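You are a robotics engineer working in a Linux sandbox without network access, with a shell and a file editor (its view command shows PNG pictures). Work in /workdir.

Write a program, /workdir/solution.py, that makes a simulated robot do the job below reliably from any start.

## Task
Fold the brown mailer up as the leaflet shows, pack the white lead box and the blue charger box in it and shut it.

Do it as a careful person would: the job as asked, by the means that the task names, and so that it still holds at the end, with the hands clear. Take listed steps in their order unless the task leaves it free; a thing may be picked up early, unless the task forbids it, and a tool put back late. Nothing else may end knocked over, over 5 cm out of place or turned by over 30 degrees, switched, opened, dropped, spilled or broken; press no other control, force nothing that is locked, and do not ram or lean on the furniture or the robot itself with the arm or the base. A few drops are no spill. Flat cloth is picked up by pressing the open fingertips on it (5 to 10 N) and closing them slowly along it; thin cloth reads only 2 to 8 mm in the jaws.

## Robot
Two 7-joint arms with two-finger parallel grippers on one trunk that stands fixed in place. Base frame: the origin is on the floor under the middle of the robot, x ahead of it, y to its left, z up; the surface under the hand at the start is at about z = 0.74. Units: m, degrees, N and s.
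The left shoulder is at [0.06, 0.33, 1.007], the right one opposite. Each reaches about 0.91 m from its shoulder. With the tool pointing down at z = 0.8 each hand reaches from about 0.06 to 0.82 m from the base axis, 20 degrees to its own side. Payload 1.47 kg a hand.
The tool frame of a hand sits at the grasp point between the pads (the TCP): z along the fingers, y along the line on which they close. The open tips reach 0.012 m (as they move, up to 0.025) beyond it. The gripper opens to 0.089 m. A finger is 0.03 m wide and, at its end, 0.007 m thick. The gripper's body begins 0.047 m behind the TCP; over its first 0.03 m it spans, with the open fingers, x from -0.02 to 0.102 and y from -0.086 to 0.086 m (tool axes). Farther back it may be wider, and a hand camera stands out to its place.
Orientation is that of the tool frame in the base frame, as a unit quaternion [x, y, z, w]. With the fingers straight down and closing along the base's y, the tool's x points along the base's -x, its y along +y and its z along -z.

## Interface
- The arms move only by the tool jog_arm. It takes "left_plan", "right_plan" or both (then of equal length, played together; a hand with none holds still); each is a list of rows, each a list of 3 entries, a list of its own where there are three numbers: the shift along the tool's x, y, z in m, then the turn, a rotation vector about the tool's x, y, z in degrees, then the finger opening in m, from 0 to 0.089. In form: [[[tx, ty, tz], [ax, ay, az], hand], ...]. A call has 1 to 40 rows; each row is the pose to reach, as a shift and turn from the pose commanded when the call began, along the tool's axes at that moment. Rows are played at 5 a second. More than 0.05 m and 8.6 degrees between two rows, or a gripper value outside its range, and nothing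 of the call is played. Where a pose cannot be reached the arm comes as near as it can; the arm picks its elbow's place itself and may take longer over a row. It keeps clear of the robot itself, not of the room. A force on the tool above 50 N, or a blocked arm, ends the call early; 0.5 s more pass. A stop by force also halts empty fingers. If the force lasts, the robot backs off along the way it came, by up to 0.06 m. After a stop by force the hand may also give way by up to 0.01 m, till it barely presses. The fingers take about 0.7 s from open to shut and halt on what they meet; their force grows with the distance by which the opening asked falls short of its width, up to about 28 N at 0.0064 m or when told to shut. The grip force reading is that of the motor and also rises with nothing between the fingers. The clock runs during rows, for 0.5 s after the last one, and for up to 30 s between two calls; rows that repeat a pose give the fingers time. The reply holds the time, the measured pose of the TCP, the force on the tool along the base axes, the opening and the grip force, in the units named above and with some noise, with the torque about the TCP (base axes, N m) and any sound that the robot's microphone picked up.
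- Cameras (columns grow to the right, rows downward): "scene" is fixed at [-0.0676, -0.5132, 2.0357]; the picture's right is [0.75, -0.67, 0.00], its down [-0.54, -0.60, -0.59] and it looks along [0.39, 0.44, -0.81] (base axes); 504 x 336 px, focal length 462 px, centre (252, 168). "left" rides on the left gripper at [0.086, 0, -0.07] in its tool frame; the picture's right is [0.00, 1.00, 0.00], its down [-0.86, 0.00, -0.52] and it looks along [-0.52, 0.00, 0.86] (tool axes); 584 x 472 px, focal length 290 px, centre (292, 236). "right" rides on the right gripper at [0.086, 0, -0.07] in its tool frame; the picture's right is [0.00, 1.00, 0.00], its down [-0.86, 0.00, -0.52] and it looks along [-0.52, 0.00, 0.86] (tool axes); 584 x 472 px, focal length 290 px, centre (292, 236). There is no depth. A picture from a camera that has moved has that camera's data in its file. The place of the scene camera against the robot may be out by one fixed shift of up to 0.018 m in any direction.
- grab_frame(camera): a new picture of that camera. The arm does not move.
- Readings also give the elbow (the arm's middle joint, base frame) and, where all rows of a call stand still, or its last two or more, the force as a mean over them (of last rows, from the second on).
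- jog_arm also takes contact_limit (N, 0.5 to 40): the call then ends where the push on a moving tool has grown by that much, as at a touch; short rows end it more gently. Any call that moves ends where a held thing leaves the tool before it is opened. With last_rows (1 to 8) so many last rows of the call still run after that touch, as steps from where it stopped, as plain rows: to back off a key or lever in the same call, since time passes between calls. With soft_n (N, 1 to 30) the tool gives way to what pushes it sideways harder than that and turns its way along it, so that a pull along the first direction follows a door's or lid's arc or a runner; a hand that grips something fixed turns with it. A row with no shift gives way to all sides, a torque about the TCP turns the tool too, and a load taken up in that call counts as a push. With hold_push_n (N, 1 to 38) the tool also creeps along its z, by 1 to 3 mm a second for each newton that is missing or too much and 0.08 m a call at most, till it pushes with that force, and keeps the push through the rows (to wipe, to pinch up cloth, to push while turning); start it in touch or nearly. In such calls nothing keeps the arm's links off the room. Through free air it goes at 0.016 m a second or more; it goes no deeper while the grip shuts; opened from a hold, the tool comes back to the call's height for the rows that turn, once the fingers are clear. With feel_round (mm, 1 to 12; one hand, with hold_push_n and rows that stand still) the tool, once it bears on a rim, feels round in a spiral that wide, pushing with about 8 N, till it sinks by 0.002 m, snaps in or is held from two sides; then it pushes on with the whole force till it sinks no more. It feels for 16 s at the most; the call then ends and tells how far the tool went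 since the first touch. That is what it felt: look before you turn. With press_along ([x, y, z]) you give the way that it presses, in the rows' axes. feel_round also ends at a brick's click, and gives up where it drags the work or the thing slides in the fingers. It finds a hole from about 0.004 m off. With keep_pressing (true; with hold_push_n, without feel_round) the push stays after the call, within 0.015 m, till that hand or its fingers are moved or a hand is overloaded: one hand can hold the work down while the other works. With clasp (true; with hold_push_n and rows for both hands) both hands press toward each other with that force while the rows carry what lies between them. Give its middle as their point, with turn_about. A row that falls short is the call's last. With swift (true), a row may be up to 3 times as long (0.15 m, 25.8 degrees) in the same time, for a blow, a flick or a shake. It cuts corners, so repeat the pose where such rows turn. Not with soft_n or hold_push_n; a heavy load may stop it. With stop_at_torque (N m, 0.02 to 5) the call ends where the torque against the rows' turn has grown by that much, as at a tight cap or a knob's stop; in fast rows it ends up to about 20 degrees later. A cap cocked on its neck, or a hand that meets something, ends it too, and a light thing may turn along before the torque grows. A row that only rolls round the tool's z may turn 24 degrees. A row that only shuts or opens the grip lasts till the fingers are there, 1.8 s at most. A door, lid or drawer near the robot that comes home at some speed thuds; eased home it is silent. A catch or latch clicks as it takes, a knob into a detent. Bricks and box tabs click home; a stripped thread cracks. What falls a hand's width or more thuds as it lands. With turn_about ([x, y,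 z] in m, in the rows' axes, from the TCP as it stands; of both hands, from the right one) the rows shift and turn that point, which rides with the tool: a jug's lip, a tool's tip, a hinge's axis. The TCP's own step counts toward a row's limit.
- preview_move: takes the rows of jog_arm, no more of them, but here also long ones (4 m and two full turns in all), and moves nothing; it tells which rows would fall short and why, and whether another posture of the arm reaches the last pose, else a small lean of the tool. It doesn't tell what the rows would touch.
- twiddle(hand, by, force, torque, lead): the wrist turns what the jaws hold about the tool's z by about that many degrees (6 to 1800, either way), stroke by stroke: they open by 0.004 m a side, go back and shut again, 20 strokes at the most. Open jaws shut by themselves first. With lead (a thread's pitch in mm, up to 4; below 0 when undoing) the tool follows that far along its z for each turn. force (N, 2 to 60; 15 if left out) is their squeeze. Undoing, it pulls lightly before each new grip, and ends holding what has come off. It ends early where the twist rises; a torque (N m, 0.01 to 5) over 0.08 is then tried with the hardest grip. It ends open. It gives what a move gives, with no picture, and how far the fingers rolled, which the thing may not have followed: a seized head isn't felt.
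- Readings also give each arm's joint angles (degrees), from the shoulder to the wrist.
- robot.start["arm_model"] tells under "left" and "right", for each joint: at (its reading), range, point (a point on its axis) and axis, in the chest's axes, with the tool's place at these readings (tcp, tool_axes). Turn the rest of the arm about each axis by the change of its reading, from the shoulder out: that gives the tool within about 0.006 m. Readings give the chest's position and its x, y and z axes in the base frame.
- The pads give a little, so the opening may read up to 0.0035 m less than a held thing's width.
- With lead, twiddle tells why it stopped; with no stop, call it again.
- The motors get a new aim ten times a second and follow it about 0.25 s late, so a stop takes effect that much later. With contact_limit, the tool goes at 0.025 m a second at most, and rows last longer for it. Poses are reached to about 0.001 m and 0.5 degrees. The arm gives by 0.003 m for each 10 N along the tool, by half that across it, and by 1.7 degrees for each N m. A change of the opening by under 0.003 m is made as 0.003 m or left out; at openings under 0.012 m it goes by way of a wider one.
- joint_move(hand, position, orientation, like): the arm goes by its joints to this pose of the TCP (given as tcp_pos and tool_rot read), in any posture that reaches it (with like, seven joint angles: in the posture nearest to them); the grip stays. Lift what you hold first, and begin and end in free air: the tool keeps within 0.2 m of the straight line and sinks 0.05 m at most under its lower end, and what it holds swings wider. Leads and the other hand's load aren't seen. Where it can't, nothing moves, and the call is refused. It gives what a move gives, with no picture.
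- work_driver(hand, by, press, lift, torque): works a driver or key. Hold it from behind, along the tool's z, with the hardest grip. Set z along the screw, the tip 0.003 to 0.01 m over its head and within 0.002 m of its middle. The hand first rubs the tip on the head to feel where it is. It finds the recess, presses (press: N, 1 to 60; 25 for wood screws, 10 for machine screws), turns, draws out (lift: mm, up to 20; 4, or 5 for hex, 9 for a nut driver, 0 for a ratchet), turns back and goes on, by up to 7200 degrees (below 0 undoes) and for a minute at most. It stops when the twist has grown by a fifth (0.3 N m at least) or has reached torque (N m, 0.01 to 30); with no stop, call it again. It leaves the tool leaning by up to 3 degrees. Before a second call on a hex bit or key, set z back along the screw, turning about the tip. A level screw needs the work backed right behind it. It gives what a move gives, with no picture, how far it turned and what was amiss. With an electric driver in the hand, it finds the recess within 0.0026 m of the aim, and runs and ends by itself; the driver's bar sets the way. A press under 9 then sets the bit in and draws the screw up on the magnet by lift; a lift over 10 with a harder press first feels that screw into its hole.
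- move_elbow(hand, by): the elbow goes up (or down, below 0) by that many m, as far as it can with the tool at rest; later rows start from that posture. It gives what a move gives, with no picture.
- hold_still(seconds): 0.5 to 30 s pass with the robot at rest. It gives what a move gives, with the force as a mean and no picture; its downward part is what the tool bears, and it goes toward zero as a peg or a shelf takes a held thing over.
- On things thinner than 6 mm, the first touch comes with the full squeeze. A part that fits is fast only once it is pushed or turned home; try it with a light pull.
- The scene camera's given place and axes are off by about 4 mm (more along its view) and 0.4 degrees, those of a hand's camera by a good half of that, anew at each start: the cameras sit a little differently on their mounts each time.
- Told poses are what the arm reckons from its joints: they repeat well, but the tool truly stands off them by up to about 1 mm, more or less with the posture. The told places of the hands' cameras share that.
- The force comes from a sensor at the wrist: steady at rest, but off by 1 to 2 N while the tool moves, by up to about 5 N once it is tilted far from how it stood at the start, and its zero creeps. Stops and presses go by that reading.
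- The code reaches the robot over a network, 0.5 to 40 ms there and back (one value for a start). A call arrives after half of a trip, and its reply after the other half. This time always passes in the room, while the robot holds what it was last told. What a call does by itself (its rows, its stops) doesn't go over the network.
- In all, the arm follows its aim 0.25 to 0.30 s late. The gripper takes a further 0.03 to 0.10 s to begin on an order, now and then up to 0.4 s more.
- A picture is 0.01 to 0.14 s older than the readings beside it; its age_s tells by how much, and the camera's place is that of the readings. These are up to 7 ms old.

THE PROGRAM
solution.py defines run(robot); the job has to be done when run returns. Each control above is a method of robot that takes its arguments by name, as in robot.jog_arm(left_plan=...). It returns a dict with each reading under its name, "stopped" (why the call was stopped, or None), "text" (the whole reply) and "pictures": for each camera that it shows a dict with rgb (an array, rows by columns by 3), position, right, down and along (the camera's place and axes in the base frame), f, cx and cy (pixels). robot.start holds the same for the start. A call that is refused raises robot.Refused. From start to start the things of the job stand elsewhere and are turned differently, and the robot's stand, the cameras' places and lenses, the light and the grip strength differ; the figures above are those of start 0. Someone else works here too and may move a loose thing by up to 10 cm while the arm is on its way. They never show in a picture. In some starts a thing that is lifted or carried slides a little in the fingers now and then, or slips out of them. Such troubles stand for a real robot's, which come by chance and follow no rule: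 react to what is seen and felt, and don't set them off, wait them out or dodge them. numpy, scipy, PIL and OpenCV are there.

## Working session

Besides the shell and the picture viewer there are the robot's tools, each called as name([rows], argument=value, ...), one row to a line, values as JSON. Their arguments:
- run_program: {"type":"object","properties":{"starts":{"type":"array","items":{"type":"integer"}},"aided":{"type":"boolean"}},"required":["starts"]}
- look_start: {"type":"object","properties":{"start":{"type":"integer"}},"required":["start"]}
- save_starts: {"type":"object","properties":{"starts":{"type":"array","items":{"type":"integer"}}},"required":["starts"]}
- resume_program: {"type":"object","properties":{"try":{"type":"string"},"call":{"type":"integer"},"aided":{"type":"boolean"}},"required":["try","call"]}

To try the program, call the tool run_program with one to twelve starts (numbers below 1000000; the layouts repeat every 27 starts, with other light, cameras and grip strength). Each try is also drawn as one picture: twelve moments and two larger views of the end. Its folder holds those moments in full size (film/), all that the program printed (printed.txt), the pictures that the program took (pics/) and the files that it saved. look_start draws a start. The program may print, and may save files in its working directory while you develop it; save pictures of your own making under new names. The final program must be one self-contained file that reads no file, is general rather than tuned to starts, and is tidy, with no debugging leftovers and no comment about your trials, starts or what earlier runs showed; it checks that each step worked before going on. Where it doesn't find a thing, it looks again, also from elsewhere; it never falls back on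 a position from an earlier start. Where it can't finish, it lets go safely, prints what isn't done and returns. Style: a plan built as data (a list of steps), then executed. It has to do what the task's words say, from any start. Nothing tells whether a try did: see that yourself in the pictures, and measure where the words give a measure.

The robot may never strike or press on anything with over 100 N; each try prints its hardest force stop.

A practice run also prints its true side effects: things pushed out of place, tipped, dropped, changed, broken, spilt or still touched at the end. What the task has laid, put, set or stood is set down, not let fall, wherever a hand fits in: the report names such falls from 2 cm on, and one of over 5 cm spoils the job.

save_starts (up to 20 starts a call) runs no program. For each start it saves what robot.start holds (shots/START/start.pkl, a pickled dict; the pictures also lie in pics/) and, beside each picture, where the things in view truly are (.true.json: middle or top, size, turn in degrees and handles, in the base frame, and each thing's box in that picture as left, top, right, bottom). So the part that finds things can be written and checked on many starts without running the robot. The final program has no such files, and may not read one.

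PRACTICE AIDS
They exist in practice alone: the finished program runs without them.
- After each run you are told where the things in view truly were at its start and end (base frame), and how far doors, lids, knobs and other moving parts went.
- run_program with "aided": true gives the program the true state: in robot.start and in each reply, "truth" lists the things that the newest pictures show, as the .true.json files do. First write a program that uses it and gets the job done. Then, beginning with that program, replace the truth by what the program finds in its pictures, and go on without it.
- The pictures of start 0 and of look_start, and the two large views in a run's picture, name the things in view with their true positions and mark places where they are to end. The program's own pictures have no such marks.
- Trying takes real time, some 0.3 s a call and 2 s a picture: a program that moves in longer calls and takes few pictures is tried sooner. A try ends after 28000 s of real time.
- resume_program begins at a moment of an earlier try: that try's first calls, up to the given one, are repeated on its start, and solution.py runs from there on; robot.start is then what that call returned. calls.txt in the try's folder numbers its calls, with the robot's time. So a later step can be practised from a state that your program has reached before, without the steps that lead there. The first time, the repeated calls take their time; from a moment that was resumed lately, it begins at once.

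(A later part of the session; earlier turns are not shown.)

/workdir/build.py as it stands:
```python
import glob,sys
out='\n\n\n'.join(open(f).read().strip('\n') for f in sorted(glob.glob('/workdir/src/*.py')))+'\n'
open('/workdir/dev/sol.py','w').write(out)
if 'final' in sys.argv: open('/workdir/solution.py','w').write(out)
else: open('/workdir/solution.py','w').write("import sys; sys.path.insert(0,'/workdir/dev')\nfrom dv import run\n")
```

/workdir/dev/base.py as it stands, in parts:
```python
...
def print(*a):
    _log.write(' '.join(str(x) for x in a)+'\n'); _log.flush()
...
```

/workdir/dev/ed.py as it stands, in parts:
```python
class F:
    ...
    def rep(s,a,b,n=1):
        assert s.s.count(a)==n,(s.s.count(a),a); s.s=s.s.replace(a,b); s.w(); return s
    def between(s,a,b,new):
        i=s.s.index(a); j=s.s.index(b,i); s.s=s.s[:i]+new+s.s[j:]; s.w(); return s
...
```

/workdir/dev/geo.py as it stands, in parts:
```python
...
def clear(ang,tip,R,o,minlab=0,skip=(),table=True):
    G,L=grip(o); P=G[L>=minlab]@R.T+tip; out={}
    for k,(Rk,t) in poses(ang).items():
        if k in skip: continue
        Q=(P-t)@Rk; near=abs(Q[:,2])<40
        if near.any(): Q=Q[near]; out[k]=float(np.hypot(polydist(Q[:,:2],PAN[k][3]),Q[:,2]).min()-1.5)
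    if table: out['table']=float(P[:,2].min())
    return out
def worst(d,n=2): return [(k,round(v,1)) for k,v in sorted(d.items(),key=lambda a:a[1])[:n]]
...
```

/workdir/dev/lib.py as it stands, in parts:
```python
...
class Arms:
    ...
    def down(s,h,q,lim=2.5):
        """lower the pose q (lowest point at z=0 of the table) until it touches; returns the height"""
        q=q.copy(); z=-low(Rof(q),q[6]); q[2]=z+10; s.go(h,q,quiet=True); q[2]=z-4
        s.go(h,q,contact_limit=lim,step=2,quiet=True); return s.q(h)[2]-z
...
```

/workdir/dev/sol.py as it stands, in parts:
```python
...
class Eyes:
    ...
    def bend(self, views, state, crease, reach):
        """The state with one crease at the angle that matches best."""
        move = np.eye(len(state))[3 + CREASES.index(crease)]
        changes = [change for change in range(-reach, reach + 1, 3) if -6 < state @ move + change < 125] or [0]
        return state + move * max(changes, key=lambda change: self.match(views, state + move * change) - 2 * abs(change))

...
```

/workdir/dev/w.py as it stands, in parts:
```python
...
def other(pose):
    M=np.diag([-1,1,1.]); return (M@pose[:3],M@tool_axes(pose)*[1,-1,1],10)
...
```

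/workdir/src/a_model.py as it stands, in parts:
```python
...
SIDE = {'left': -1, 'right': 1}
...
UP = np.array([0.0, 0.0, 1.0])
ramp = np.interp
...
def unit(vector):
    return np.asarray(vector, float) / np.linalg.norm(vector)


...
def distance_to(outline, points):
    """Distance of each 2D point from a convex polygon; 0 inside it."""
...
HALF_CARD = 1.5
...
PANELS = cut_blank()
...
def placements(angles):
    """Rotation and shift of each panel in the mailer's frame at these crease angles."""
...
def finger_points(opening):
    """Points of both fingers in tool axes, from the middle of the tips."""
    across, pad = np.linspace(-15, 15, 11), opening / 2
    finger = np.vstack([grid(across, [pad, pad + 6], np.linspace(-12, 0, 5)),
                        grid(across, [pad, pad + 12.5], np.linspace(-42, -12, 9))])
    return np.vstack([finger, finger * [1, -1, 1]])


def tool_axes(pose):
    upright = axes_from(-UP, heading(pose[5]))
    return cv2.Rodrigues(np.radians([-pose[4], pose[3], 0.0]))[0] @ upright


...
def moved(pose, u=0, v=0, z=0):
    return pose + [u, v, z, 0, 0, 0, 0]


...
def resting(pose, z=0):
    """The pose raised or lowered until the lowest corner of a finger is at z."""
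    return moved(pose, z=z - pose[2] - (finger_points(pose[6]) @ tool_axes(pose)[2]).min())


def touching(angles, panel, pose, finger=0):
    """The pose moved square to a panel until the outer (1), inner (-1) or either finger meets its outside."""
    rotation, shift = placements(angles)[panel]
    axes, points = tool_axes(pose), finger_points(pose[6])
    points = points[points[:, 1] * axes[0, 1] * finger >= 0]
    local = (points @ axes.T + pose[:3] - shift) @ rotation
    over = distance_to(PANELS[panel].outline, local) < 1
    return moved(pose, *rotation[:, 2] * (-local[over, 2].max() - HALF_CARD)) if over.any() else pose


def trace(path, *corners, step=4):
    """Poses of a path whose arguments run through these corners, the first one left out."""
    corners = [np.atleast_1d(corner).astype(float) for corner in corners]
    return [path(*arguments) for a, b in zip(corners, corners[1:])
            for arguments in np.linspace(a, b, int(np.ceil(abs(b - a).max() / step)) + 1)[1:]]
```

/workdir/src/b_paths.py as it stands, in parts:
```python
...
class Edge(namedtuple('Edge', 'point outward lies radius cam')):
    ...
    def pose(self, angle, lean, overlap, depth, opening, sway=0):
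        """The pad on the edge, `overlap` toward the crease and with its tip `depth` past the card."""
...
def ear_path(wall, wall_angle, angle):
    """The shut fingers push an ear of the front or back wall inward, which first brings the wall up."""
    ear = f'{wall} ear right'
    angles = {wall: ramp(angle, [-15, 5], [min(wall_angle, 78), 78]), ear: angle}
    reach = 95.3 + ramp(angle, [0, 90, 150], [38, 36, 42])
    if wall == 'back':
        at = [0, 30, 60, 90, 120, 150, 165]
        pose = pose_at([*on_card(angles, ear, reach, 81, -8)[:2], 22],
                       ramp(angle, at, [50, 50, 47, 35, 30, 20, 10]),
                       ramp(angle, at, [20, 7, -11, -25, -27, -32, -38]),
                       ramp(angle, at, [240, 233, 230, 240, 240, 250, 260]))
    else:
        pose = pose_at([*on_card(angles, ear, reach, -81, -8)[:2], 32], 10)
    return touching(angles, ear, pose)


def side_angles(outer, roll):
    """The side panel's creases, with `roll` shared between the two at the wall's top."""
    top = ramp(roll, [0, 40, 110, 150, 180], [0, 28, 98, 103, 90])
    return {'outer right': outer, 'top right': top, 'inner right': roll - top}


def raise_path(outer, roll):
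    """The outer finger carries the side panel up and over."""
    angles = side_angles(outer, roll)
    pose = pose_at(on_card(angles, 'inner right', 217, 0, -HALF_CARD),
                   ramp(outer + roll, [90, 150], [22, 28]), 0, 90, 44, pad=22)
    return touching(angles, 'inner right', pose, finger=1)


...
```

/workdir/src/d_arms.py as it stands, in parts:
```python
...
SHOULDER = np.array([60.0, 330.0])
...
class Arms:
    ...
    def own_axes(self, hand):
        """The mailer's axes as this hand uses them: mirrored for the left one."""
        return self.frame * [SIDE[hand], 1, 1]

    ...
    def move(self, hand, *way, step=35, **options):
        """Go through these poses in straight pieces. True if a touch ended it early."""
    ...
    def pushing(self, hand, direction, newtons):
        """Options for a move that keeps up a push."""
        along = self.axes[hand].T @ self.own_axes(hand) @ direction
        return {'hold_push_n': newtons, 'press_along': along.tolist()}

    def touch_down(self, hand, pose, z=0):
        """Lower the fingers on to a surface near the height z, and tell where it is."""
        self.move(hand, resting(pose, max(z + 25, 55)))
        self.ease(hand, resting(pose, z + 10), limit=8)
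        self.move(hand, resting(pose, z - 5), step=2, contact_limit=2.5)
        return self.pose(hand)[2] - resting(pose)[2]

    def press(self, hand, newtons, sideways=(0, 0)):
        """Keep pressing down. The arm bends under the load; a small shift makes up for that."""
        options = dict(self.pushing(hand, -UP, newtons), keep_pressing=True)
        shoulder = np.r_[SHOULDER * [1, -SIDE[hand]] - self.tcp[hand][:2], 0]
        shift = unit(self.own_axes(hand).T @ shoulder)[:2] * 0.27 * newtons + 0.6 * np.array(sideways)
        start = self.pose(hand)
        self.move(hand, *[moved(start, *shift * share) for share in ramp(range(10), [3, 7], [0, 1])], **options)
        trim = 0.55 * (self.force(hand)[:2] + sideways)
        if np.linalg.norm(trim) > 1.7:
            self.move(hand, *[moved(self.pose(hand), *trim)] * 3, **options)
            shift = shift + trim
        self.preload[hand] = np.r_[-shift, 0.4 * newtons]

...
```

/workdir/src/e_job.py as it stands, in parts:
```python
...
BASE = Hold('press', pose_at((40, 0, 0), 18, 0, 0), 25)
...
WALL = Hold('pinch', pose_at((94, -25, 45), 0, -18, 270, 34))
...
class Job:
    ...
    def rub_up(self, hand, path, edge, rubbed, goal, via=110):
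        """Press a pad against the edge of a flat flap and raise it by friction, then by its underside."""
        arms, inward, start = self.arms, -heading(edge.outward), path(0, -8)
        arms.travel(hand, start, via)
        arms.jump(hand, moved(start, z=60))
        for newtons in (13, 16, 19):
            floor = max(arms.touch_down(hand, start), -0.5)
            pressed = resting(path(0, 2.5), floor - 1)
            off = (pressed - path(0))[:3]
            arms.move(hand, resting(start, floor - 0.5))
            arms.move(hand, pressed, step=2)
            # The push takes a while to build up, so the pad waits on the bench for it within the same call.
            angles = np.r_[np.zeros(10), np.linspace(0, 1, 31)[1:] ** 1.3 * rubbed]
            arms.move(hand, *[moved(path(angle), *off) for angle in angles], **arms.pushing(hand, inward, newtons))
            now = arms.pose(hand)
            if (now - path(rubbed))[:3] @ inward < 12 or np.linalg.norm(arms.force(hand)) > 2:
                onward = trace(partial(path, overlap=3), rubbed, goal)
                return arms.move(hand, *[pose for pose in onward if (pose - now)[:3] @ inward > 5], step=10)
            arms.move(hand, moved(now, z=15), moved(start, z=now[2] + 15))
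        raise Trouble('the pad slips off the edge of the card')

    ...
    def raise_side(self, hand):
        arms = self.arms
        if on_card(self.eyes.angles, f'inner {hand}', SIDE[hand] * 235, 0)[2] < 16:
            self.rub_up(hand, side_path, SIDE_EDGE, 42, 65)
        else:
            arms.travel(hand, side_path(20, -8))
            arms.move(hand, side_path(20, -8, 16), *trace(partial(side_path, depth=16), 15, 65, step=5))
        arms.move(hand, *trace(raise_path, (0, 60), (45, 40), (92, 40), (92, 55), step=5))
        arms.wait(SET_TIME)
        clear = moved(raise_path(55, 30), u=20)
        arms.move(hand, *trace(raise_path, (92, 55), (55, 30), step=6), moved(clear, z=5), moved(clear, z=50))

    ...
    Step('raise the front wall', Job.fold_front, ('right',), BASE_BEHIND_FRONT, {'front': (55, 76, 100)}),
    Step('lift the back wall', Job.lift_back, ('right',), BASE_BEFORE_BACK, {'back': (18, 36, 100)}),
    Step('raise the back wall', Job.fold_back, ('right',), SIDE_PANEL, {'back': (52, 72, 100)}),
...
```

```bash
cd /workdir; sed -n '/^== step 3/,$p' runs/079_start4/log.txt | sed 's/ j\[[^]]*\]//; s/\. / /g; s/\.\]/]/g; s/  */ /g' | grep -v ' join \|[lr]\[2\(89\|9[01]\)\.' | cut -c1-130 | sed -n '10,48p'
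```

```text
 >11 follow True sh0.89 err[ 0.2 -2 0.4] 
## 3 lay the blank square @64 t136 [430 2 -89] 
== step 4 raise the front wall from call 79
83 t147 l[ 0.7 34.9 110.3] F[ 1 -1 0] o0/15N 
84 t148 l[-1 35 61.4] F[ 0 -1 0] o0/16N 
85 t151 l[-0.3 34.2 16.3] F[ 0 -1 1] o0/15N 
86 t153 l[-0.1 35.3 8.1] F[ 0 -1 1] o0/15N STOP 
87 t155 l[-0.3 35.7 6.6] F[-3 0 30] o0/15N 
88 t157 l[-0.2 35.6 6.6] F[-1 1 30] o0/14N 
89 t159 |lF[-1 1 30] r[189.2 -50.5 245.1] F[-0 -0 1] o0/20N 
 >12 follow True sh0.82 err[ 0.3 -0.9 0.4] 
92 t163 |lF[-1 1 31] r[ 39.6 -114.9 59.9] F[ 0 -0 -0] o36 
94 t165 |lF[-1 1 30] r[ 40.2 -114.2 57.7] F[ 0 -0 0] o36 
95 t167 |lF[-1 1 30] r[ 40.7 -113.8 13.5] F[ 0 -0 0] o36 
96 t169 |lF[-1 1 30] r[ 39.6 -114.5 2.8] F[ 0 -0 0] o36 STOP 
97 t170 |lF[-1 1 30] r[ 39.1 -114.7 2.8] F[-1 -3 3] o36 
98 t172 |lF[-1 1 29] r[ 39.1 -113.1 2.1] F[ -0 -17 8] o39/9N 
99 t181 |lF[-1 1 30] r[39.9 -5 53 ] F[ 0 -0 0] o36 
100 t182 |lF[-1 1 30] r[ 40.5 -114.9 70.6] F[-0 0 -0] o36 
101 t183 |lF[-1 1 30] r[ 40.5 -114.1 57.9] F[ 0 -0 0] o36 
102 t186 |lF[-1 1 30] r[ 39.4 -114.5 12.6] F[0 0 0] o36 
103 t188 |lF[-1 1 30] r[ 40.4 -114.6 2.6] F[ 0 -0 0] o36 STOP 
104 t189 |lF[-1 1 30] r[ 40.2 -114.3 2.6] F[ 1 -2 3] o36 
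105 t191 |lF[-1 1 29] r[ 39.8 -112.6 2.1] F[ 1 -16 9] o39/9N 
106 t199 |lF[-1 1 30] r[39.8 -4.8 52.3] F[ 0 -0 0] o36 
107 t201 |lF[-1 1 29] r[ 40.5 -114.2 70.5] F[ 0 -0 -0] o36 
108 t202 |lF[-1 1 30] r[ 39.6 -113.9 57.5] F[0 0 0] o36 
109 t204 |lF[-1 1 30] r[ 40.4 -114.7 13.6] F[0 0 0] o36 
110 t206 |lF[-1 1 30] r[ 39 -115 2.5] F[0 0 1] o36 STOP 
111 t207 |lF[-1 1 30] r[ 39.4 -114.5 2.7] F[-2 -3 3] o36 
112 t209 |lF[-1 1 30] r[ 39.5 -112.7 2 ] F[ 0 -18 11] o40/10N 
113 t218 |lF[-1 1 30] r[40.9 -3.9 53.7] F[ 0 -0 0] o36 
114 t219 |lF[-1 1 30] r[ 40.2 -115.3 71.6] F[1 0 0] o36 
## 4 raise the front wall @79 t219 [430 2 -89] 
## !! Could not raise the front wall: the pad slips off the edge of the card
115 t220 |lF[-1 1 30] r[ 40 -115.1 71 ] F[0 0 0] o50 
116 t221 |lF[-1 1 30] r[ 40.2 -114.9 110.3] F[ 1 -0 0] o50 
117 t225 |lF[ 0 0 30] r[288.9 -0.2 169.6] F[0 0 0] o0/23N 
118 t226 l[ -0.3 36.3 102.7] F[ 0 -1 0] o0/15N 
```

```bash
cd /workdir && grep '^##' runs/079_start5/log.txt | grep -v '!!' | cut -c4-130 | sed -n '4,20p'; dev/G 079_start5 8 9 130 | grep -B2 STOP | grep -B2 " l\["; dev/G 079_start5 9 10 150 | grep " l\[\|>" | head -44
```

```text
3 lay the blank square @50 t139 [391.   2. -91.] 
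4 raise the front wall @74 t197 [394.   2. -90.] front=75
5 lift the back wall @100 t277 [385.   6. -92.] back=24 lid=23
6 raise the back wall @135 t328 [387.   4. -92.] back=64
7 turn in the right ears @157 t413 [387.   4. -92.] front=68 back=56 fearR=86 bearR=83
8 turn in the left ears @190 t450 [387.   4. -92.] 
8 turn in the left ears @211 t501 [387.   4. -93.] 
8 turn in the left ears @236 t604 [388.   4. -93.] fearL=86 bearL=83
9 raise the left side @271 t651 [387.   0. -93.] topL=7 innerL=55
9 raise the left side @295 t713 [388.   1. -93.] outerL=19 topL=5
9 raise the left side @324 t775 [388.   1. -93.] outerL=46
10 roll the left inner wall in @348 t869 [388.   3. -91.] front=88 back=84 lid=-1 fearL=90 bearL=90 outerL=90 topL=87 innerL=92
11 raise the right side @384 t940 [388.   0. -91.] back=87 lid=9 topR=8 innerR=34
11 raise the right side @419 t1000 [387.  -1. -92.] outerR=5 topR=6
11 raise the right side @447 t1056 [387.  -2. -92.] outerR=19
12 roll the right inner wall in @469 t1112 [387.  -3. -92.] fearR=90 bearR=90 outerR=90 topR=91 innerR=88
13 pack the white lead box @491 t1166 [395.  -3. -90.] 
196 t428 r[39.7 0.3 7.9] F[ 0 -0 -0] o0/21N STOP 
--
204 t446 l[163.9 104.1 150.2] F[-2 -0 1] o0/21N 
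205 t448 l[163.6 104.7 34.7] F[-2 0 1] o0/20N 
206 t450 l[147.3 104.3 11.3] F[-3 -0 4] o0/20N STOP 
--
221 t480 r[39.2 0.4 7.8] F[ 0 -0 0] o0/19N STOP 
--
229 t497 l[163.6 103.9 149.4] F[-2 -0 1] o0/20N 
230 t499 l[163.6 104.5 35.6] F[-2 0 1] o0/20N 
231 t501 l[162.1 105.1 11.4] F[-1 -1 5] o0/20N STOP 
272 t608 l[288.7 -0.9 170.9] F[-0 -0 0] o0/20N 
274 t612 l[220.8 -0.1 109.6] F[-0 -0 0] o44 
276 t614 l[221.1 0.1 58.7] F[-0 -1 0] o44 
277 t616 l[221.1 0 13.9] F[-1 -0 0] o44 
278 t618 l[221.5 -0.3 2.9] F[-1 -1 0] o44 STOP 
279 t619 l[221.8 -0.1 3.1] F[-1 -3 4] o44 
280 t621 l[210.9 -0.1 2.8] F[ 1 -1 3] o44 
281 t630 l[187.3 0.3 55 ] F[11 -5 10] o46/6N topL=9 innerL=38 AT[387 0 -93 0] 
282 t631 l[164.8 0.2 53.1] F[-1 -1 0] o44 outerL=4 innerL=55 
283 t636 l[ 32.9 -0.4 108.8] F[-2 -1 0] o44 
285 t644 l[143.3 0 166 ] F[-1 -0 0] o44 
288 t650 l[189.9 -50.2 245.2] F[-1 -1 -0] o0/19N 
 >26 follow True sh0.88 err[-0.7 -0.7 0.5] outerL=8/2 topL=20/7 innerL=-0/55
291 t655 l[194.4 -49.9 245.5] F[-1 -1 -0] o14 
292 t656 l[194.4 -49.9 245.5] F[-1 -1 -0] o14 
296 t664 l[189.5 -50.6 244.1] F[-1 -0 -0] o0/18N 
 >27 follow True sh0.91 err[-1 -0.6 0.5] outerL=5/2 topL=22/-1 innerL=3/32
305 t681 l[189.8 -50.5 245.3] F[-1 -1 -0] o0/18N 
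 >28 follow True sh0.90 err[-1.1 -0.3 0.4] topL=22/-1 innerL=3/32
310 t689 l[217.9 -0.2 109.7] F[-1 -1 0] o44 
311 t692 l[170 0.6 56.3] F[-0 -0 -0] o44 outerL=10 topL=5 innerL=48 
312 t697 l[ 33.7 -0.1 108.7] F[-2 -0 0] o44 outerL=19 
314 t705 l[143.5 -0.5 165.9] F[-1 -1 -1] o44 innerL=32 
317 t712 l[190.8 -50.4 245.1] F[-1 -0 -0] o0/19N 
 >29 follow True sh0.95 err[-1.5 -0.6 0.5] outerL=22/19 topL=22/5 innerL=3/32
320 t717 l[191 -49.9 244.5] F[-2 -1 -0] o14 
321 t718 l[191.1 -50 244.4] F[-1 -1 -0] o14 
325 t727 l[189 -50.6 245.1] F[-1 -0 -1] o0/20N 
 >30 follow True sh0.94 err[-0.9 -1 0.6] outerL=20/19 topL=24/-0 innerL=3/32
334 t743 l[190.6 -51.5 245.1] F[-1 -0 -1] o0/20N 
 >31 follow True sh0.93 err[-1 -0.6 0.4] topL=25/-0 innerL=3/32
339 t751 l[217.6 -0.2 109.6] F[-1 -0 -0] o44 
340 t754 l[170.8 0.3 55.9] F[-2 -0 -0] o44 outerL=22 
341 t759 l[ 33.2 -0 108.8] F[-2 0 1] o44 bearL=86 outerL=85 topL=9 innerL=61 
343 t767 l[142.9 -0.5 166.3] F[-2 -0 -0] o44 topL=1 innerL=33 
346 t774 l[189.9 -50.2 245.9] F[-1 -0 -0] o0/19N 
 >32 follow True sh0.97 err[-1 -0.2 0.2] outerL=45/46 topL=31/1 innerL=3/33
```

```bash
cd /workdir && python3 - <<'E'
import sys; sys.path.insert(0,'dev')
from ed import F
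f=F('src/a_model.py')
f.between("def touching(","def trace(",'''def touching(angles, panel, pose, finger=0, level=False):
    """The pose moved toward a panel until the outer (1), inner (-1) or either finger meets its outside."""
    rotation, shift = placements(angles)[panel]
    axes, points = tool_axes(pose), finger_points(pose[6])
    points = points[points[:, 1] * axes[0, 1] * finger >= 0]
    local = (points @ axes.T + pose[:3] - shift) @ rotation
    over = distance_to(PANELS[panel].outline, local) < 1
    way = rotation[:, 2] * [1, 1, not level]
    return moved(pose, *way / (way @ way) * (-local[over, 2].max() - HALF_CARD)) if over.any() else pose


''')
f=F('src/b_paths.py')
f.rep("    return touching(angles, ear, pose)","    return touching(angles, ear, pose, level=True)")
f.rep('''    """The outer finger carries the side panel up and over."""''','''    """The outer finger carries the side panel up and over, pushing near enough to its foot to bend it there."""''')
f.rep("""'inner right', 217, 0, -HALF_CARD),
                   ramp(outer + roll, [90, 150], [22, 28])""","""'inner right', 198, 0, -HALF_CARD),
                   ramp(outer + roll, [58, 100], [38, 26])""")
f=F('src/d_arms.py')
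f.rep('''    def press(self, hand, newtons, sideways=(0, 0)):
''','''    def bend(self, hand):
        """How the arm bends under load: a newton down shifts the tips this far along the bench, and the reverse."""
        return 0.27 * unit(self.own_axes(hand).T @ np.r_[SHOULDER * [1, -SIDE[hand]] - self.tcp[hand][:2], 0])

    def press(self, hand, newtons, sideways=(0, 0)):
''')
f.rep("""        shoulder = np.r_[SHOULDER * [1, -SIDE[hand]] - self.tcp[hand][:2], 0]
        shift = unit(self.own_axes(hand).T @ shoulder)[:2] * 0.27 * newtons + 0.6 * np.array(sideways)
""","""        shift = self.bend(hand)[:2] * newtons + 0.6 * np.array(sideways)
""")
f.rep("Keep pressing down. The arm bends under the load; a small shift makes up for that.","Keep pressing down; a small shift makes up for the bend of the arm.")
f=F('src/e_job.py')
f.between("            floor = max(arms.touch_down(hand, start), -0.5)","            now = arms.pose(hand)\n            if (now",'''            floor = max(arms.touch_down(hand, start), -1)
            arms.move(hand, resting(start, floor + 0.7))
            arms.move(hand, resting(path(0, 7), floor + 0.7), step=2, contact_limit=2.5)
            off = (resting(arms.pose(hand), floor - 0.5) - path(0))[:3]
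            arms.move(hand, moved(path(0), *off))
            # The push takes a while to build up, so the pad waits on the bench for it within the same call.
            angles = np.r_[np.zeros(10), np.linspace(0, 1, 31)[1:] ** 1.3 * rubbed]
            push = arms.pushing(hand, unit(inward - 0.8 * (arms.bend(hand) @ inward) * UP), newtons)
            arms.move(hand, *[moved(path(angle), *off) for angle in angles], **push)
''')
f.rep("SIDE_EDGE, 42, 65)","SIDE_EDGE, 42, 62)")
f.rep("partial(side_path, depth=16), 15, 65, step=5)","partial(side_path, depth=16), 15, 60, step=5)")
f.rep("*trace(raise_path, (0, 60), (45, 40), (92, 40), (92, 55), step=5))","raise_path(0, 58), *trace(raise_path, (0, 58), (92, 55), (92, 62), step=5), step=8)")
f.rep("*trace(raise_path, (92, 55), (55, 30), step=6), moved(clear, z=5), moved(clear, z=50))","*trace(raise_path, (92, 62), (55, 30), step=6), moved(clear, z=5), moved(clear, z=70))")
f.rep("{'back': (18, 36, 100)}","{'back': (12, 34, 100)}")
E
python3 build.py; cat > /tmp/c1.py <<'E'
import sys; sys.path.insert(0,'/workdir/dev')
from w import *
for wall,k in (('back','bearR'),('front','fearR')):
  for wa in (50,58,70):
    g={'front':wa,'back':wa,'lid':0}
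    for err in (0,6):
      p=ear_path(wall,wa+err,-15); e=moved(p,u=40*(wall=='back'))
      m=min((geo.worst(geo.clear(g,q[:3],tool_axes(q),0),1)[0] for q in [*np.linspace(moved(e,z=100),e,15),*np.linspace(e,p,6)]),key=lambda a:a[1])
      print(wall,wa,err,p,m)
for o,r in ((0,58),(30,57),(60,56),(92,55),(92,62)):
    p=raise_path(o,r); a=side_angles(o,r); g={'front':72,'back':62,'lid':10,'fearR':86,'bearR':86,'outerR':o,'topR':a['top right'],'innerR':a['inner right']}
    g2={**g,'front':89,'back':88,'lid':9}
    print(o,r,p,geo.worst(geo.clear(g,p[:3],tool_axes(p),44,2),2),geo.worst(geo.clear(g2,p[:3],tool_axes(p),44,skip=['innerR']),2),'hh %.0f %.0f'%tuple(geo.hh((p[:3],tool_axes(p),44),other(h.pose)) for h in (BASE,WALL)))
E
python3 /tmp/c1.py
```

```text
back 50 0 [118. 121.  22.  50.  20. 240.   0.] ('wingR', 3.1)
back 50 6 [121. 113.  22.  50.  20. 240.   0.] ('wingR', -1.0)
back 58 0 [122. 111.  22.  50.  20. 240.   0.] ('table', 9.5)
back 58 6 [124. 106.  22.  50.  20. 240.   0.] ('bearR', 8.4)
back 70 0 [125. 101.  22.  50.  20. 240.   0.] ('table', 9.5)
back 70 6 [126.  96.  22.  50.  20. 240.   0.] ('bearR', 8.6)
front 50 0 [ 111. -141.   32.   10.    0.  270.    0.] ('front', 24.4)
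front 50 6 [ 116. -128.   32.   10.    0.  270.    0.] ('fearR', 12.4)
front 58 0 [ 118. -123.   32.   10.    0.  270.    0.] ('fearR', 14.1)
front 58 6 [ 121. -115.   32.   10.    0.  270.    0.] ('fearR', 6.0)
front 70 0 [ 123. -107.   32.   10.    0.  270.    0.] ('fearR', 10.0)
front 70 6 [ 125. -100.   32.   10.    0.  270.    0.] ('fearR', 3.1)
0 58 [167.   0.  43.  38.   0.  90.  44.] [('innerR', 8.8), ('table', 51.5)] [('table', 25.4), ('topR', 26.0)] hh 170 190
30 57 [140.   0.  79.  30.   0.  90.  44.] [('innerR', 21.8), ('wingR', 36.9)] [('topR', 24.2), ('wingR', 25.1)] hh 134 157
60 56 [ 99.   0. 100.  26.   0.  90.  44.] [('innerR', 24.2), ('wingR', 34.5)] [('topR', 21.9), ('wingR', 22.7)] hh 91 115
92 55 [49.  0. 98. 26.  0. 90. 44.] [('tuck', 23.9), ('wingR', 26.4)] [('tuck', 11.2), ('lid', 18.0)] hh 41 66
92 62 [46.  0. 94. 26.  0. 90. 44.] [('tuck', 22.5), ('wingR', 24.4)] [('tuck', 10.6), ('lid', 17.4)] hh 38 64
```

```bash
cd /workdir && cat dev/cfg.py && python3 build.py && cat solution.py && wc -l src/*.py && cat src/a_model.py src/b_paths.py
```

```text
RESUME=None; FROM=0; UNTIL=0; TRIES=3; DUMP=True; PRINT=False; TOL=2.9
import sys; sys.path.insert(0,'/workdir/dev')
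from dv import run
  222 src/a_model.py
  131 src/b_paths.py
  252 src/c_vision.py
  174 src/d_arms.py
  553 src/e_job.py
 1332 total
"""Fold the brown mailer, pack the two boxes in it and shut it.

One hand holds the card while the other bends a crease past its angle, so that it
springs back to about square. After each step the hand cameras fit a model of the
card to its outline; that gives its place and shows whether the step worked.

Lengths are in mm, angles in degrees. The mailer's frame has its origin on the bench
under the middle of the base panel, u to the right, v toward the lid and z up.
A hand pose is [u, v, z, lean_u, lean_v, cam, opening]: the middle of the fingertips,
the lean of the hand from upright, the bearing of its camera and the finger opening.
Poses are written for the right hand; the left hand plays them mirrored.
"""
import re
from collections import namedtuple
from functools import partial

import cv2
import numpy as np
from scipy.ndimage import map_coordinates
from scipy.spatial.transform import Rotation

HANDS = ('left', 'right')
SIDE = {'left': -1, 'right': 1}
OTHER = {'left': 'right', 'right': 'left'}
BENCH_Z = 740.0
UP = np.array([0.0, 0.0, 1.0])
ramp = np.interp


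class Trouble(Exception):
    """A step did not go as it should."""


class Lost(Trouble):
    """A thing is not to be seen where it should be."""


# ------------------------------------------------------------------ geometry

def sin(degrees):
    return np.sin(np.radians(degrees))


def cos(degrees):
    return np.cos(np.radians(degrees))


def bearing(x, y):
    return np.degrees(np.arctan2(y, x))


def heading(degrees):
    return np.array([cos(degrees), sin(degrees), 0.0])


def wrap(degrees, period=360):
    return (degrees + period / 2) % period - period / 2


def unit(vector):
    return np.asarray(vector, float) / np.linalg.norm(vector)


def size(move):
    """How far a shift in x and y with a turn carries the corners of the mailer."""
    return np.linalg.norm(move * [1, 1, 2])


def turn(axis, degrees):
    return cv2.Rodrigues(unit(axis) * np.radians(degrees))[0]


def axes_from(z, x):
    """Right-handed axes with this z, and an x as near to the given one as may be."""
    z = unit(z)
    x = unit(x - z * (x @ z))
    return np.column_stack([x, np.cross(z, x), z])


def grid(*ranges):
    return np.stack(np.meshgrid(*ranges, indexing='ij'), -1).reshape(-1, len(ranges)).astype(float)


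def rectangle(u0, u1, v0, v1):
    return [(u0, v0), (u1, v0), (u1, v1), (u0, v1)]


def distance_to(outline, points):
    """Distance of each 2D point from a convex polygon; 0 inside it."""
    corners = np.array(outline, float)
    sides = np.roll(corners, -1, 0) - corners
    offsets = points[:, None, :2] - corners
    along = np.clip((offsets * sides).sum(-1) / (sides * sides).sum(-1), 0, 1)
    distance = np.linalg.norm(offsets - along[..., None] * sides, axis=-1).min(1)
    cross = sides[:, 0] * offsets[..., 1] - sides[:, 1] * offsets[..., 0]
    return np.where((cross >= 0).all(1) | (cross <= 0).all(1), 0, distance)


# ------------------------------------------------------------------ the card

Panel = namedtuple('Panel', 'parent pivot axis outline')
HALF_CARD = 1.5
LID_END = 238.5


def cut_blank():
    """The panels of the flat blank, each hinged to one listed before it."""
    panels = {
        'base': Panel(None, None, None, rectangle(-98, 98, -59, 59)),
        'front': Panel('base', (0, -59), (-1, 0), rectangle(-95.3, 95.3, -123.3, -59)),
        'back': Panel('base', (0, 59), (1, 0), rectangle(-95.3, 95.3, 59, 123.3)),
        'lid': Panel('back', (0, 123.3), (1, 0), rectangle(-88, 88, 123.3, LID_END)),
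        'tuck': Panel('lid', (0, LID_END), (1, 0), [
            (-82, LID_END), (82, LID_END), (82, 276), (76, 290), (62, 296), (-62, 296), (-76, 290), (-82, 276)]),
    }
    ear = [(95.3, 62.5), (145.5, 62.5), (149.3, 66), (149.3, 105.5), (125, 120), (95.3, 120)]
    wing = [(87.5, 126), (100, 129), (118.5, 142), (133, 159.5), (142.5, 175), (142.5, 211), (87.5, 230.5)]
    for side, sign in SIDE.items():
        for name, parent, outline in (
                ('front ear', 'front', [(u, -v) for u, v in ear]),
                ('back ear', 'back', ear),
                ('outer', 'base', rectangle(98, 163.5, -61, 61)),
                ('top', f'outer {side}', rectangle(163.5, 170.5, -57, 57)),
                ('inner', f'top {side}', [(170.5, -57), (232, -54), (232, 54), (170.5, 57)]),
                ('wing', 'lid', wing)):
            outline = [(sign * u, v) for u, v in outline]
            panels[f'{name} {side}'] = Panel(parent, (outline[0][0], 0), (0, -sign), outline)
    return panels


PANELS = cut_blank()
CREASES = [name for name in PANELS if name != 'base']


def placements(angles):
    """Rotation and shift of each panel in the mailer's frame at these crease angles."""
    placed = {'base': (np.eye(3), HALF_CARD * UP)}
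    for name in CREASES:
        parent, pivot, axis, _ = PANELS[name]
        rotation, shift = placed[parent]
        fold, pivot = turn([*axis, 0], angles.get(name, 0)), np.array([*pivot, 0.0])
        placed[name] = rotation @ fold, shift + rotation @ (pivot - fold @ pivot)
    return placed


def on_card(angles, panel, u, v, w=0):
    """Where a point of the flat blank, w above the card's middle, comes to lie."""
    rotation, shift = placements(angles)[panel]
    return rotation @ [u, v, w] + shift


# ------------------------------------------------------------------ hand poses

def tip_length(opening):
    """How far the fingertips reach beyond the TCP."""
    return np.sqrt(55 ** 2 - (opening / 2 - 9) ** 2) - 30


def finger_points(opening):
    """Points of both fingers in tool axes, from the middle of the tips."""
    across, pad = np.linspace(-15, 15, 11), opening / 2
    finger = np.vstack([grid(across, [pad, pad + 6], np.linspace(-12, 0, 5)),
                        grid(across, [pad, pad + 12.5], np.linspace(-42, -12, 9))])
    return np.vstack([finger, finger * [1, -1, 1]])


def tool_axes(pose):
    upright = axes_from(-UP, heading(pose[5]))
    return cv2.Rodrigues(np.radians([-pose[4], pose[3], 0.0]))[0] @ upright


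def pose_at(point, lean_u=0, lean_v=0, cam=270, opening=0, pad=0):
    """The pose that puts the tips, or the place `pad` beside their middle along y, at a point."""
    pose = np.array([*point, lean_u, lean_v, cam, opening], float)
    pose[:3] -= tool_axes(pose)[:, 1] * pad
    return pose


def pose_from(point, axes, near_cam, opening):
    up = -axes[:, 2]
    lean = np.degrees(np.arccos(np.clip(up[2], -1, 1))) * heading(bearing(up[0], up[1]))
    x = cv2.Rodrigues(np.radians([lean[1], -lean[0], 0.0]))[0] @ axes[:, 0]
    return np.array([*point, *lean[:2], near_cam + wrap(bearing(x[0], x[1]) - near_cam), opening])


def moved(pose, u=0, v=0, z=0):
    return pose + [u, v, z, 0, 0, 0, 0]


def carried(pose, u, v, angle):
    """The pose turned about the frame's z, then shifted."""
    rotation = turn(UP, angle)
    return np.r_[rotation @ pose[:3] + [u, v, 0], rotation[:2, :2] @ pose[3:5], pose[5] + angle, pose[6]]


def opened(pose, opening):
    return np.r_[pose[:6], opening]


def resting(pose, z=0):
    """The pose raised or lowered until the lowest corner of a finger is at z."""
    return moved(pose, z=z - pose[2] - (finger_points(pose[6]) @ tool_axes(pose)[2]).min())


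def touching(angles, panel, pose, finger=0, level=False):
    """The pose moved toward a panel until the outer (1), inner (-1) or either finger meets its outside."""
    rotation, shift = placements(angles)[panel]
    axes, points = tool_axes(pose), finger_points(pose[6])
    points = points[points[:, 1] * axes[0, 1] * finger >= 0]
    local = (points @ axes.T + pose[:3] - shift) @ rotation
    over = distance_to(PANELS[panel].outline, local) < 1
    way = rotation[:, 2] * [1, 1, not level]
    return moved(pose, *way / (way @ way) * (-local[over, 2].max() - HALF_CARD)) if over.any() else pose


def trace(path, *corners, step=4):
    """Poses of a path whose arguments run through these corners, the first one left out."""
    corners = [np.atleast_1d(corner).astype(float) for corner in corners]
    return [path(*arguments) for a, b in zip(corners, corners[1:])
            for arguments in np.linspace(a, b, int(np.ceil(abs(b - a).max() / step)) + 1)[1:]]


# ------------------------------------------------------------------ paths of the folding hand

class Edge(namedtuple('Edge', 'point outward lies radius cam')):
    """A free edge of the flat blank, by which one rubber pad lifts a flap.

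    outward is the bearing of the edge's normal, lies that of the flap from its crease."""

    def pose(self, angle, lean, overlap, depth, opening, sway=0):
        """The pad on the edge, `overlap` toward the crease and with its tip `depth` past the card."""
        outward, lies = heading(self.outward), heading(self.lies)
        along = lies * cos(angle) + UP * sin(angle)
        under = lies * sin(angle) - UP * cos(angle)
        x = turn(np.cross(lies, UP), angle) @ heading(self.cam)
        up = outward * sin(lean) + UP * cos(lean)
        up = unit(up - x * (up @ x))
        axes = axes_from(-up, x)
        pad = np.sign(axes[:, 1] @ outward)
        axes = turn(axes[:, 1] * pad, sway) @ axes
        point = (np.array([*self.point, HALF_CARD]) - lies * self.radius + (self.radius - overlap) * along
                 - depth * (along if angle + lean > 90 else up)
                 + under * (HALF_CARD + 15 * abs(axes[:, 0] @ under) * ramp(angle + lean, [80, 100], [0, 1])))
        return pose_from(point - axes[:, 1] * pad * opening / 2, axes, self.cam, opening)


FRONT_EDGE = Edge((40, -124), 270, 270, 65, 0)
WING_EDGE = Edge((110, 224.2), 71, 90, 165.2, -19)
SIDE_EDGE = Edge((235, 0), 0, 0, 68, 90)


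def front_path(angle, overlap=0, depth=None):
    return FRONT_EDGE.pose(angle, ramp(angle, [10, 45, 90, 134], [7, 15, 10, 0]), overlap,
                           depth or ramp(angle, [44, 70], [-0.8, 10]), 36, ramp(angle, [45, 100], [0, -20]))


def back_path(angle, overlap=0, depth=None, opening=44):
    """The back wall is raised by the far edge of a lid wing."""
    return WING_EDGE.pose(angle, ramp(angle, [15, 45, 60, 138], [6, 20, 22, -10]), overlap,
                          depth or ramp(angle, [43, 66], [-0.7, 13]), opening, ramp(angle, [50, 80], [0, 4]))


def side_path(angle, overlap=0, depth=None):
    """The side panel is lifted by its end, which bends its two outermost creases."""
    return SIDE_EDGE.pose(angle, ramp(angle, [10, 45], [7, 22]), overlap,
                          depth or ramp(angle, [40, 62], [-0.8, 14]), 44)


def ear_path(wall, wall_angle, angle):
    """The shut fingers push an ear of the front or back wall inward, which first brings the wall up."""
    ear = f'{wall} ear right'
    angles = {wall: ramp(angle, [-15, 5], [min(wall_angle, 78), 78]), ear: angle}
    reach = 95.3 + ramp(angle, [0, 90, 150], [38, 36, 42])
    if wall == 'back':
        at = [0, 30, 60, 90, 120, 150, 165]
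        pose = pose_at([*on_card(angles, ear, reach, 81, -8)[:2], 22],
                       ramp(angle, at, [50, 50, 47, 35, 30, 20, 10]),
                       ramp(angle, at, [20, 7, -11, -25, -27, -32, -38]),
                       ramp(angle, at, [240, 233, 230, 240, 240, 250, 260]))
    else:
        pose = pose_at([*on_card(angles, ear, reach, -81, -8)[:2], 32], 10)
    return touching(angles, ear, pose, level=True)


def side_angles(outer, roll):
    """The side panel's creases, with `roll` shared between the two at the wall's top."""
    top = ramp(roll, [0, 40, 110, 150, 180], [0, 28, 98, 103, 90])
    return {'outer right': outer, 'top right': top, 'inner right': roll - top}


def raise_path(outer, roll):
    """The outer finger carries the side panel up and over, pushing near enough to its foot to bend it there."""
    angles = side_angles(outer, roll)
    pose = pose_at(on_card(angles, 'inner right', 198, 0, -HALF_CARD),
                   ramp(outer + roll, [58, 100], [38, 26]), 0, 90, 44, pad=22)
    return touching(angles, 'inner right', pose, finger=1)


def roll_path(outer, roll):
    """The inner finger rolls the inner wall down while the other one stays outside the outer wall.

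    Toward the end the hand turns so that the inner finger rises, which lifts the tabs over the floor."""
    angles = side_angles(outer, roll)
    point = on_card(angles, 'inner right', 170.5 + ramp(roll, [60, 180], [52, 44]), 20, -HALF_CARD)
    lean = ramp(outer + roll, [90, 130, 170, 190, 220, 242, 270], [0, 5, 16, 16, 6, -8, 0])
    opening = 68
    if outer > 89 and roll > 60:
        outside = 100 + ramp(roll, [60, 100, 170], [8, 2, 0]) + 43 * max(0, -sin(lean))
        opening = np.clip((outside - point[0]) / cos(lean), 12, 68)
    point[2] = max(point[2], 25)
    pose = pose_at(point, lean, -25, 270, opening,
                   pad=opening / 2 + ramp(outer + roll + lean, [120, 180, 200], [6, 3, 0]))
    return touching(angles, 'inner right', pose, finger=-1) if roll < 160 else pose


def draw_ears_path(depth):
    """The open fingers go down on both ears and close, which draws front and back wall upright."""
    return pose_at((100, 0, 69 - depth - ramp(depth, [0, 3, 10], [0, 3, 0])),
                   0, ramp(depth, [10, 20], [0, -3]), 0, ramp(depth, [3, 20], [89, 30]))


def wing_path(angle):
    """The shut fingers fold a wing against the standing lid. They push low down, or the lid would bend instead."""
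    angles = {'back': 89.5, 'lid': ramp(angle, [0, 30, 90, 150], [0, 3, 0, -6]), 'wing right': angle}
    at = [0, 45, 90, 125, 165]
    pose = pose_at(on_card(angles, 'wing right', 87.5 + ramp(angle, at, [40, 40, 32, 32, 36]), 146, -8),
                   ramp(angle, at, [18, 26, 21, 15, 6]),
                   ramp(angle, at, [24, 0, -36, -41, -40]),
                   ramp(angle, at, [245, 225, 205, 212, 238]))
    return touching(angles, 'wing right', pose)


def tuck_path(angle, lid, opening=0):
    """The tuck is pinched from the side and rolled about its crease."""
    angles = {'back': 89.5, 'lid': lid, 'tuck': angle}
    rotation = placements(angles)['tuck'][0]
    axes = axes_from(-rotation @ heading(20), rotation @ heading(-70))
    return pose_from(on_card(angles, 'tuck', 62, LID_END + 38) + 1.5 * UP, axes, 30, opening)


def lid_path(lid, lean, opening):
    """The rear finger on the outside of the lid."""
    point = on_card({'back': 89.5, 'lid': lid}, 'lid', 25, LID_END - 32, -HALF_CARD)
    return pose_at(point, 0, lean, 180, opening, pad=opening / 2)


def lid_and_tuck_path(lid, tuck):
    """The rear finger on the lid, the front one on the tuck."""
    angles = {'back': 89.5, 'lid': lid, 'tuck': tuck}
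    span = on_card(angles, 'tuck', 0, LID_END + 37, -HALF_CARD) - on_card(angles, 'lid', 0, LID_END - 32, -HALF_CARD)
    return lid_path(lid, bearing(-span[1], span[2]), np.linalg.norm(span))
```

```bash
cd /workdir && cat src/d_arms.py
```

```text
# ------------------------------------------------------------------ the arms

SHOULDER = np.array([60.0, 330.0])
STATION = pose_at((290, 0, 170), cam=0)


class Arms:
    """Moves the hands through poses given in the mailer's frame."""

    def __init__(self, robot):
        self.robot, self.reply = robot, robot.start
        self.tcp, self.axes, self.cam, self.preload = {}, {}, {}, {}
        self.loaded, self.clicks = False, 0
        self.opening = {hand: self.gap(hand) for hand in HANDS}
        self.set_frame(420, 0, -90)
        for hand in HANDS:
            self.take_reading(hand)
            self.cam[hand] = 90 - self.reply[f'{hand}_joint angles'][6]

    def set_frame(self, x, y, yaw):
        self.origin, self.frame = np.array([x, y, BENCH_Z]), turn(UP, yaw)

    def own_axes(self, hand):
        """The mailer's axes as this hand uses them: mirrored for the left one."""
        return self.frame * [SIDE[hand], 1, 1]

    def reading(self, hand):
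        return (1000 * np.array(self.reply[f'{hand}_tcp_pos']),
                Rotation.from_quat(self.reply[f'{hand}_tool_rot']).as_matrix())

    def take_reading(self, hand):
        self.tcp[hand], self.axes[hand] = self.reading(hand)

    def gap(self, hand):
        return min(89.0, 1000 * self.reply[f'{hand}_opening'])

    def force(self, hand):
        return self.own_axes(hand).T @ self.reply[f'{hand}_contact_force']

    def pose(self, hand):
        """The pose last commanded."""
        own, axes, opening = self.own_axes(hand), self.axes[hand], self.opening[hand]
        tips = own.T @ (self.tcp[hand] + axes[:, 2] * tip_length(opening) - self.origin)
        return pose_from(tips, own.T @ axes * [1, SIDE[hand], 1], self.cam[hand], opening)

    def target(self, hand, pose):
        """TCP, tool axes and opening of a pose in the base frame."""
        own = self.own_axes(hand)
        axes = own @ tool_axes(pose) * [1, SIDE[hand], 1]
        return self.origin + own @ pose[:3] - axes[:, 2] * tip_length(pose[6]), axes, pose[6]

    def row(self, hand, tcp, axes, opening):
        tool = self.axes[hand].T
        return [(tool @ (tcp - self.tcp[hand]) / 1000).tolist(),
                Rotation.from_matrix(tool @ axes).as_rotvec(degrees=True).tolist(),
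                float(np.clip(opening, 0, 89)) / 1000]

    def play(self, targets, **options):
        """Play a list of targets for each hand. True if a touch ended it early."""
        done, count = 0, len(next(iter(targets.values())))
        while done < count:
            part = {hand: rows[done:done + 40] for hand, rows in targets.items()}
            plans = {f'{hand}_plan': [self.row(hand, *row) for row in rows] for hand, rows in part.items()}
            self.reply = self.robot.jog_arm(**plans, **options)
            text, stopped = self.reply['text'], self.reply['stopped']
            self.listen()
            short = 'out of reach' in text
            for hand, rows in part.items():
                self.tcp[hand], self.axes[hand], self.opening[hand] = rows[-1]
                if stopped or short or 'hold_push_n' in options or np.linalg.norm(self.force(hand)) < 1.2:
                    self.take_reading(hand)
            if short:
                raise Trouble('a pose is out of reach')
            if not stopped:
                done += 40
            elif 'held thing left' in text:
                if self.loaded:
                    raise Lost('the box slipped out of the fingers')
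                # Card that leaves a pad also ends a call; the path goes on from there.
                done += max(1, int(re.search(r'stopped in row (\d+)', text)[1]) - 2)
            elif 'contact_limit' in options:
                return True
            else:
                raise Trouble('a hand met something hard')
        return False

    def move(self, hand, *way, step=35, **options):
        """Go through these poses in straight pieces. True if a touch ended it early."""
        poses = [self.pose(hand)]
        for pose in way:
            change = pose - poses[-1]
            angle = Rotation.from_matrix(tool_axes(pose).T @ tool_axes(poses[-1])).magnitude()
            rows = max(1, np.linalg.norm(change[:3]) / step, np.linalg.norm(change[3:6]) / 7.5, np.degrees(angle) / 7.5)
            poses += list(np.linspace(poses[-1], pose, int(np.ceil(rows - 0.001)) + 1)[1:])
        self.cam[hand] = poses[-1][5]
        return self.play({hand: [self.target(hand, pose) for pose in poses[1:]]}, **options)

    def ease(self, hand, *way, limit=6):
        """Go slowly through poses where nothing should push back harder than the limit."""
        if self.move(hand, *way, step=5, contact_limit=limit):
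            raise Trouble(f'something is in the way of the {hand} hand')

    def jump(self, hand, pose):
        """Go by the joints to a pose in free air, with the elbow straight above the arm's line."""
        tcp, axes, _ = self.target(hand, opened(pose, self.opening[hand]))
        swing = bearing(tcp[0] - SHOULDER[0], SHOULDER[1] + SIDE[hand] * tcp[1])
        self.reply = self.robot.joint_move(
            hand=hand, position=(tcp / 1000).tolist(), orientation=Rotation.from_matrix(axes).as_quat().tolist(),
            like=[float(swing), 0, 0, 135, 0, 45, float(swing + 90 - pose[5])])
        self.take_reading(hand)
        self.cam[hand] = pose[5]

    def to_station(self, hand, cam=None, via=110):
        """Go out to the side, where the camera has room to swing round to a new bearing."""
        now = self.pose(hand)
        station = np.r_[STATION[:5], min(now[5], 240), 0]
        self.move(hand, moved(now, z=max(0, via - now[2])), station)
        if cam is not None:
            self.jump(hand, np.r_[STATION[:5], min(cam, 240), 0])

    def travel(self, hand, pose, via=110):
        """Go to the place above a pose, no lower than `via`."""
        cams = self.pose(hand)[5], pose[5]
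        elbow_astray = abs(self.reply[f'{hand}_joint angles'][2]) > 35
        if elbow_astray or (min(cams) < 170 and max(cams) > 20 and np.ptp(cams) > 25):
            self.to_station(hand, pose[5], via)
        now = self.pose(hand)
        self.move(hand, moved(now, z=max(0, via - now[2])), moved(pose, z=max(0, via - pose[2])))

    def grip(self, hand, opening):
        self.move(hand, *[opened(self.pose(hand), opening)] * 3)

    def wait(self, seconds):
        self.reply = self.robot.hold_still(seconds=seconds)
        self.listen()

    def listen(self):
        self.clicks += sum(sounds.count('click') for sounds in re.findall('heard:.*', self.reply['text']))

    def pushing(self, hand, direction, newtons):
        """Options for a move that keeps up a push."""
        along = self.axes[hand].T @ self.own_axes(hand) @ direction
        return {'hold_push_n': newtons, 'press_along': along.tolist()}

    def touch_down(self, hand, pose, z=0):
        """Lower the fingers on to a surface near the height z, and tell where it is."""
        self.move(hand, resting(pose, max(z + 25, 55)))
        self.ease(hand, resting(pose, z + 10), limit=8)
        self.move(hand, resting(pose, z - 5), step=2, contact_limit=2.5)
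        return self.pose(hand)[2] - resting(pose)[2]

    def bend(self, hand):
        """How the arm bends under load: a newton down shifts the tips this far along the bench, and the reverse."""
        return 0.27 * unit(self.own_axes(hand).T @ np.r_[SHOULDER * [1, -SIDE[hand]] - self.tcp[hand][:2], 0])

    def press(self, hand, newtons, sideways=(0, 0)):
        """Keep pressing down; a small shift makes up for the bend of the arm."""
        options = dict(self.pushing(hand, -UP, newtons), keep_pressing=True)
        shift = self.bend(hand)[:2] * newtons + 0.6 * np.array(sideways)
        start = self.pose(hand)
        self.move(hand, *[moved(start, *shift * share) for share in ramp(range(10), [3, 7], [0, 1])], **options)
        trim = 0.55 * (self.force(hand)[:2] + sideways)
        if np.linalg.norm(trim) > 1.7:
            self.move(hand, *[moved(self.pose(hand), *trim)] * 3, **options)
            shift = shift + trim
        self.preload[hand] = np.r_[-shift, 0.4 * newtons]

    def rise(self, hand, by):
        """Go straight up, first taking the bend of a press out of the arm."""
        start, unload = self.pose(hand), self.preload.pop(hand, np.zeros(3))
        ease = [moved(start, *unload * share) for share in (0.3, 0.6, 0.9, 1.2) if unload.any()]
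        self.move(hand, *ease, moved(start, *unload + by * UP))
```

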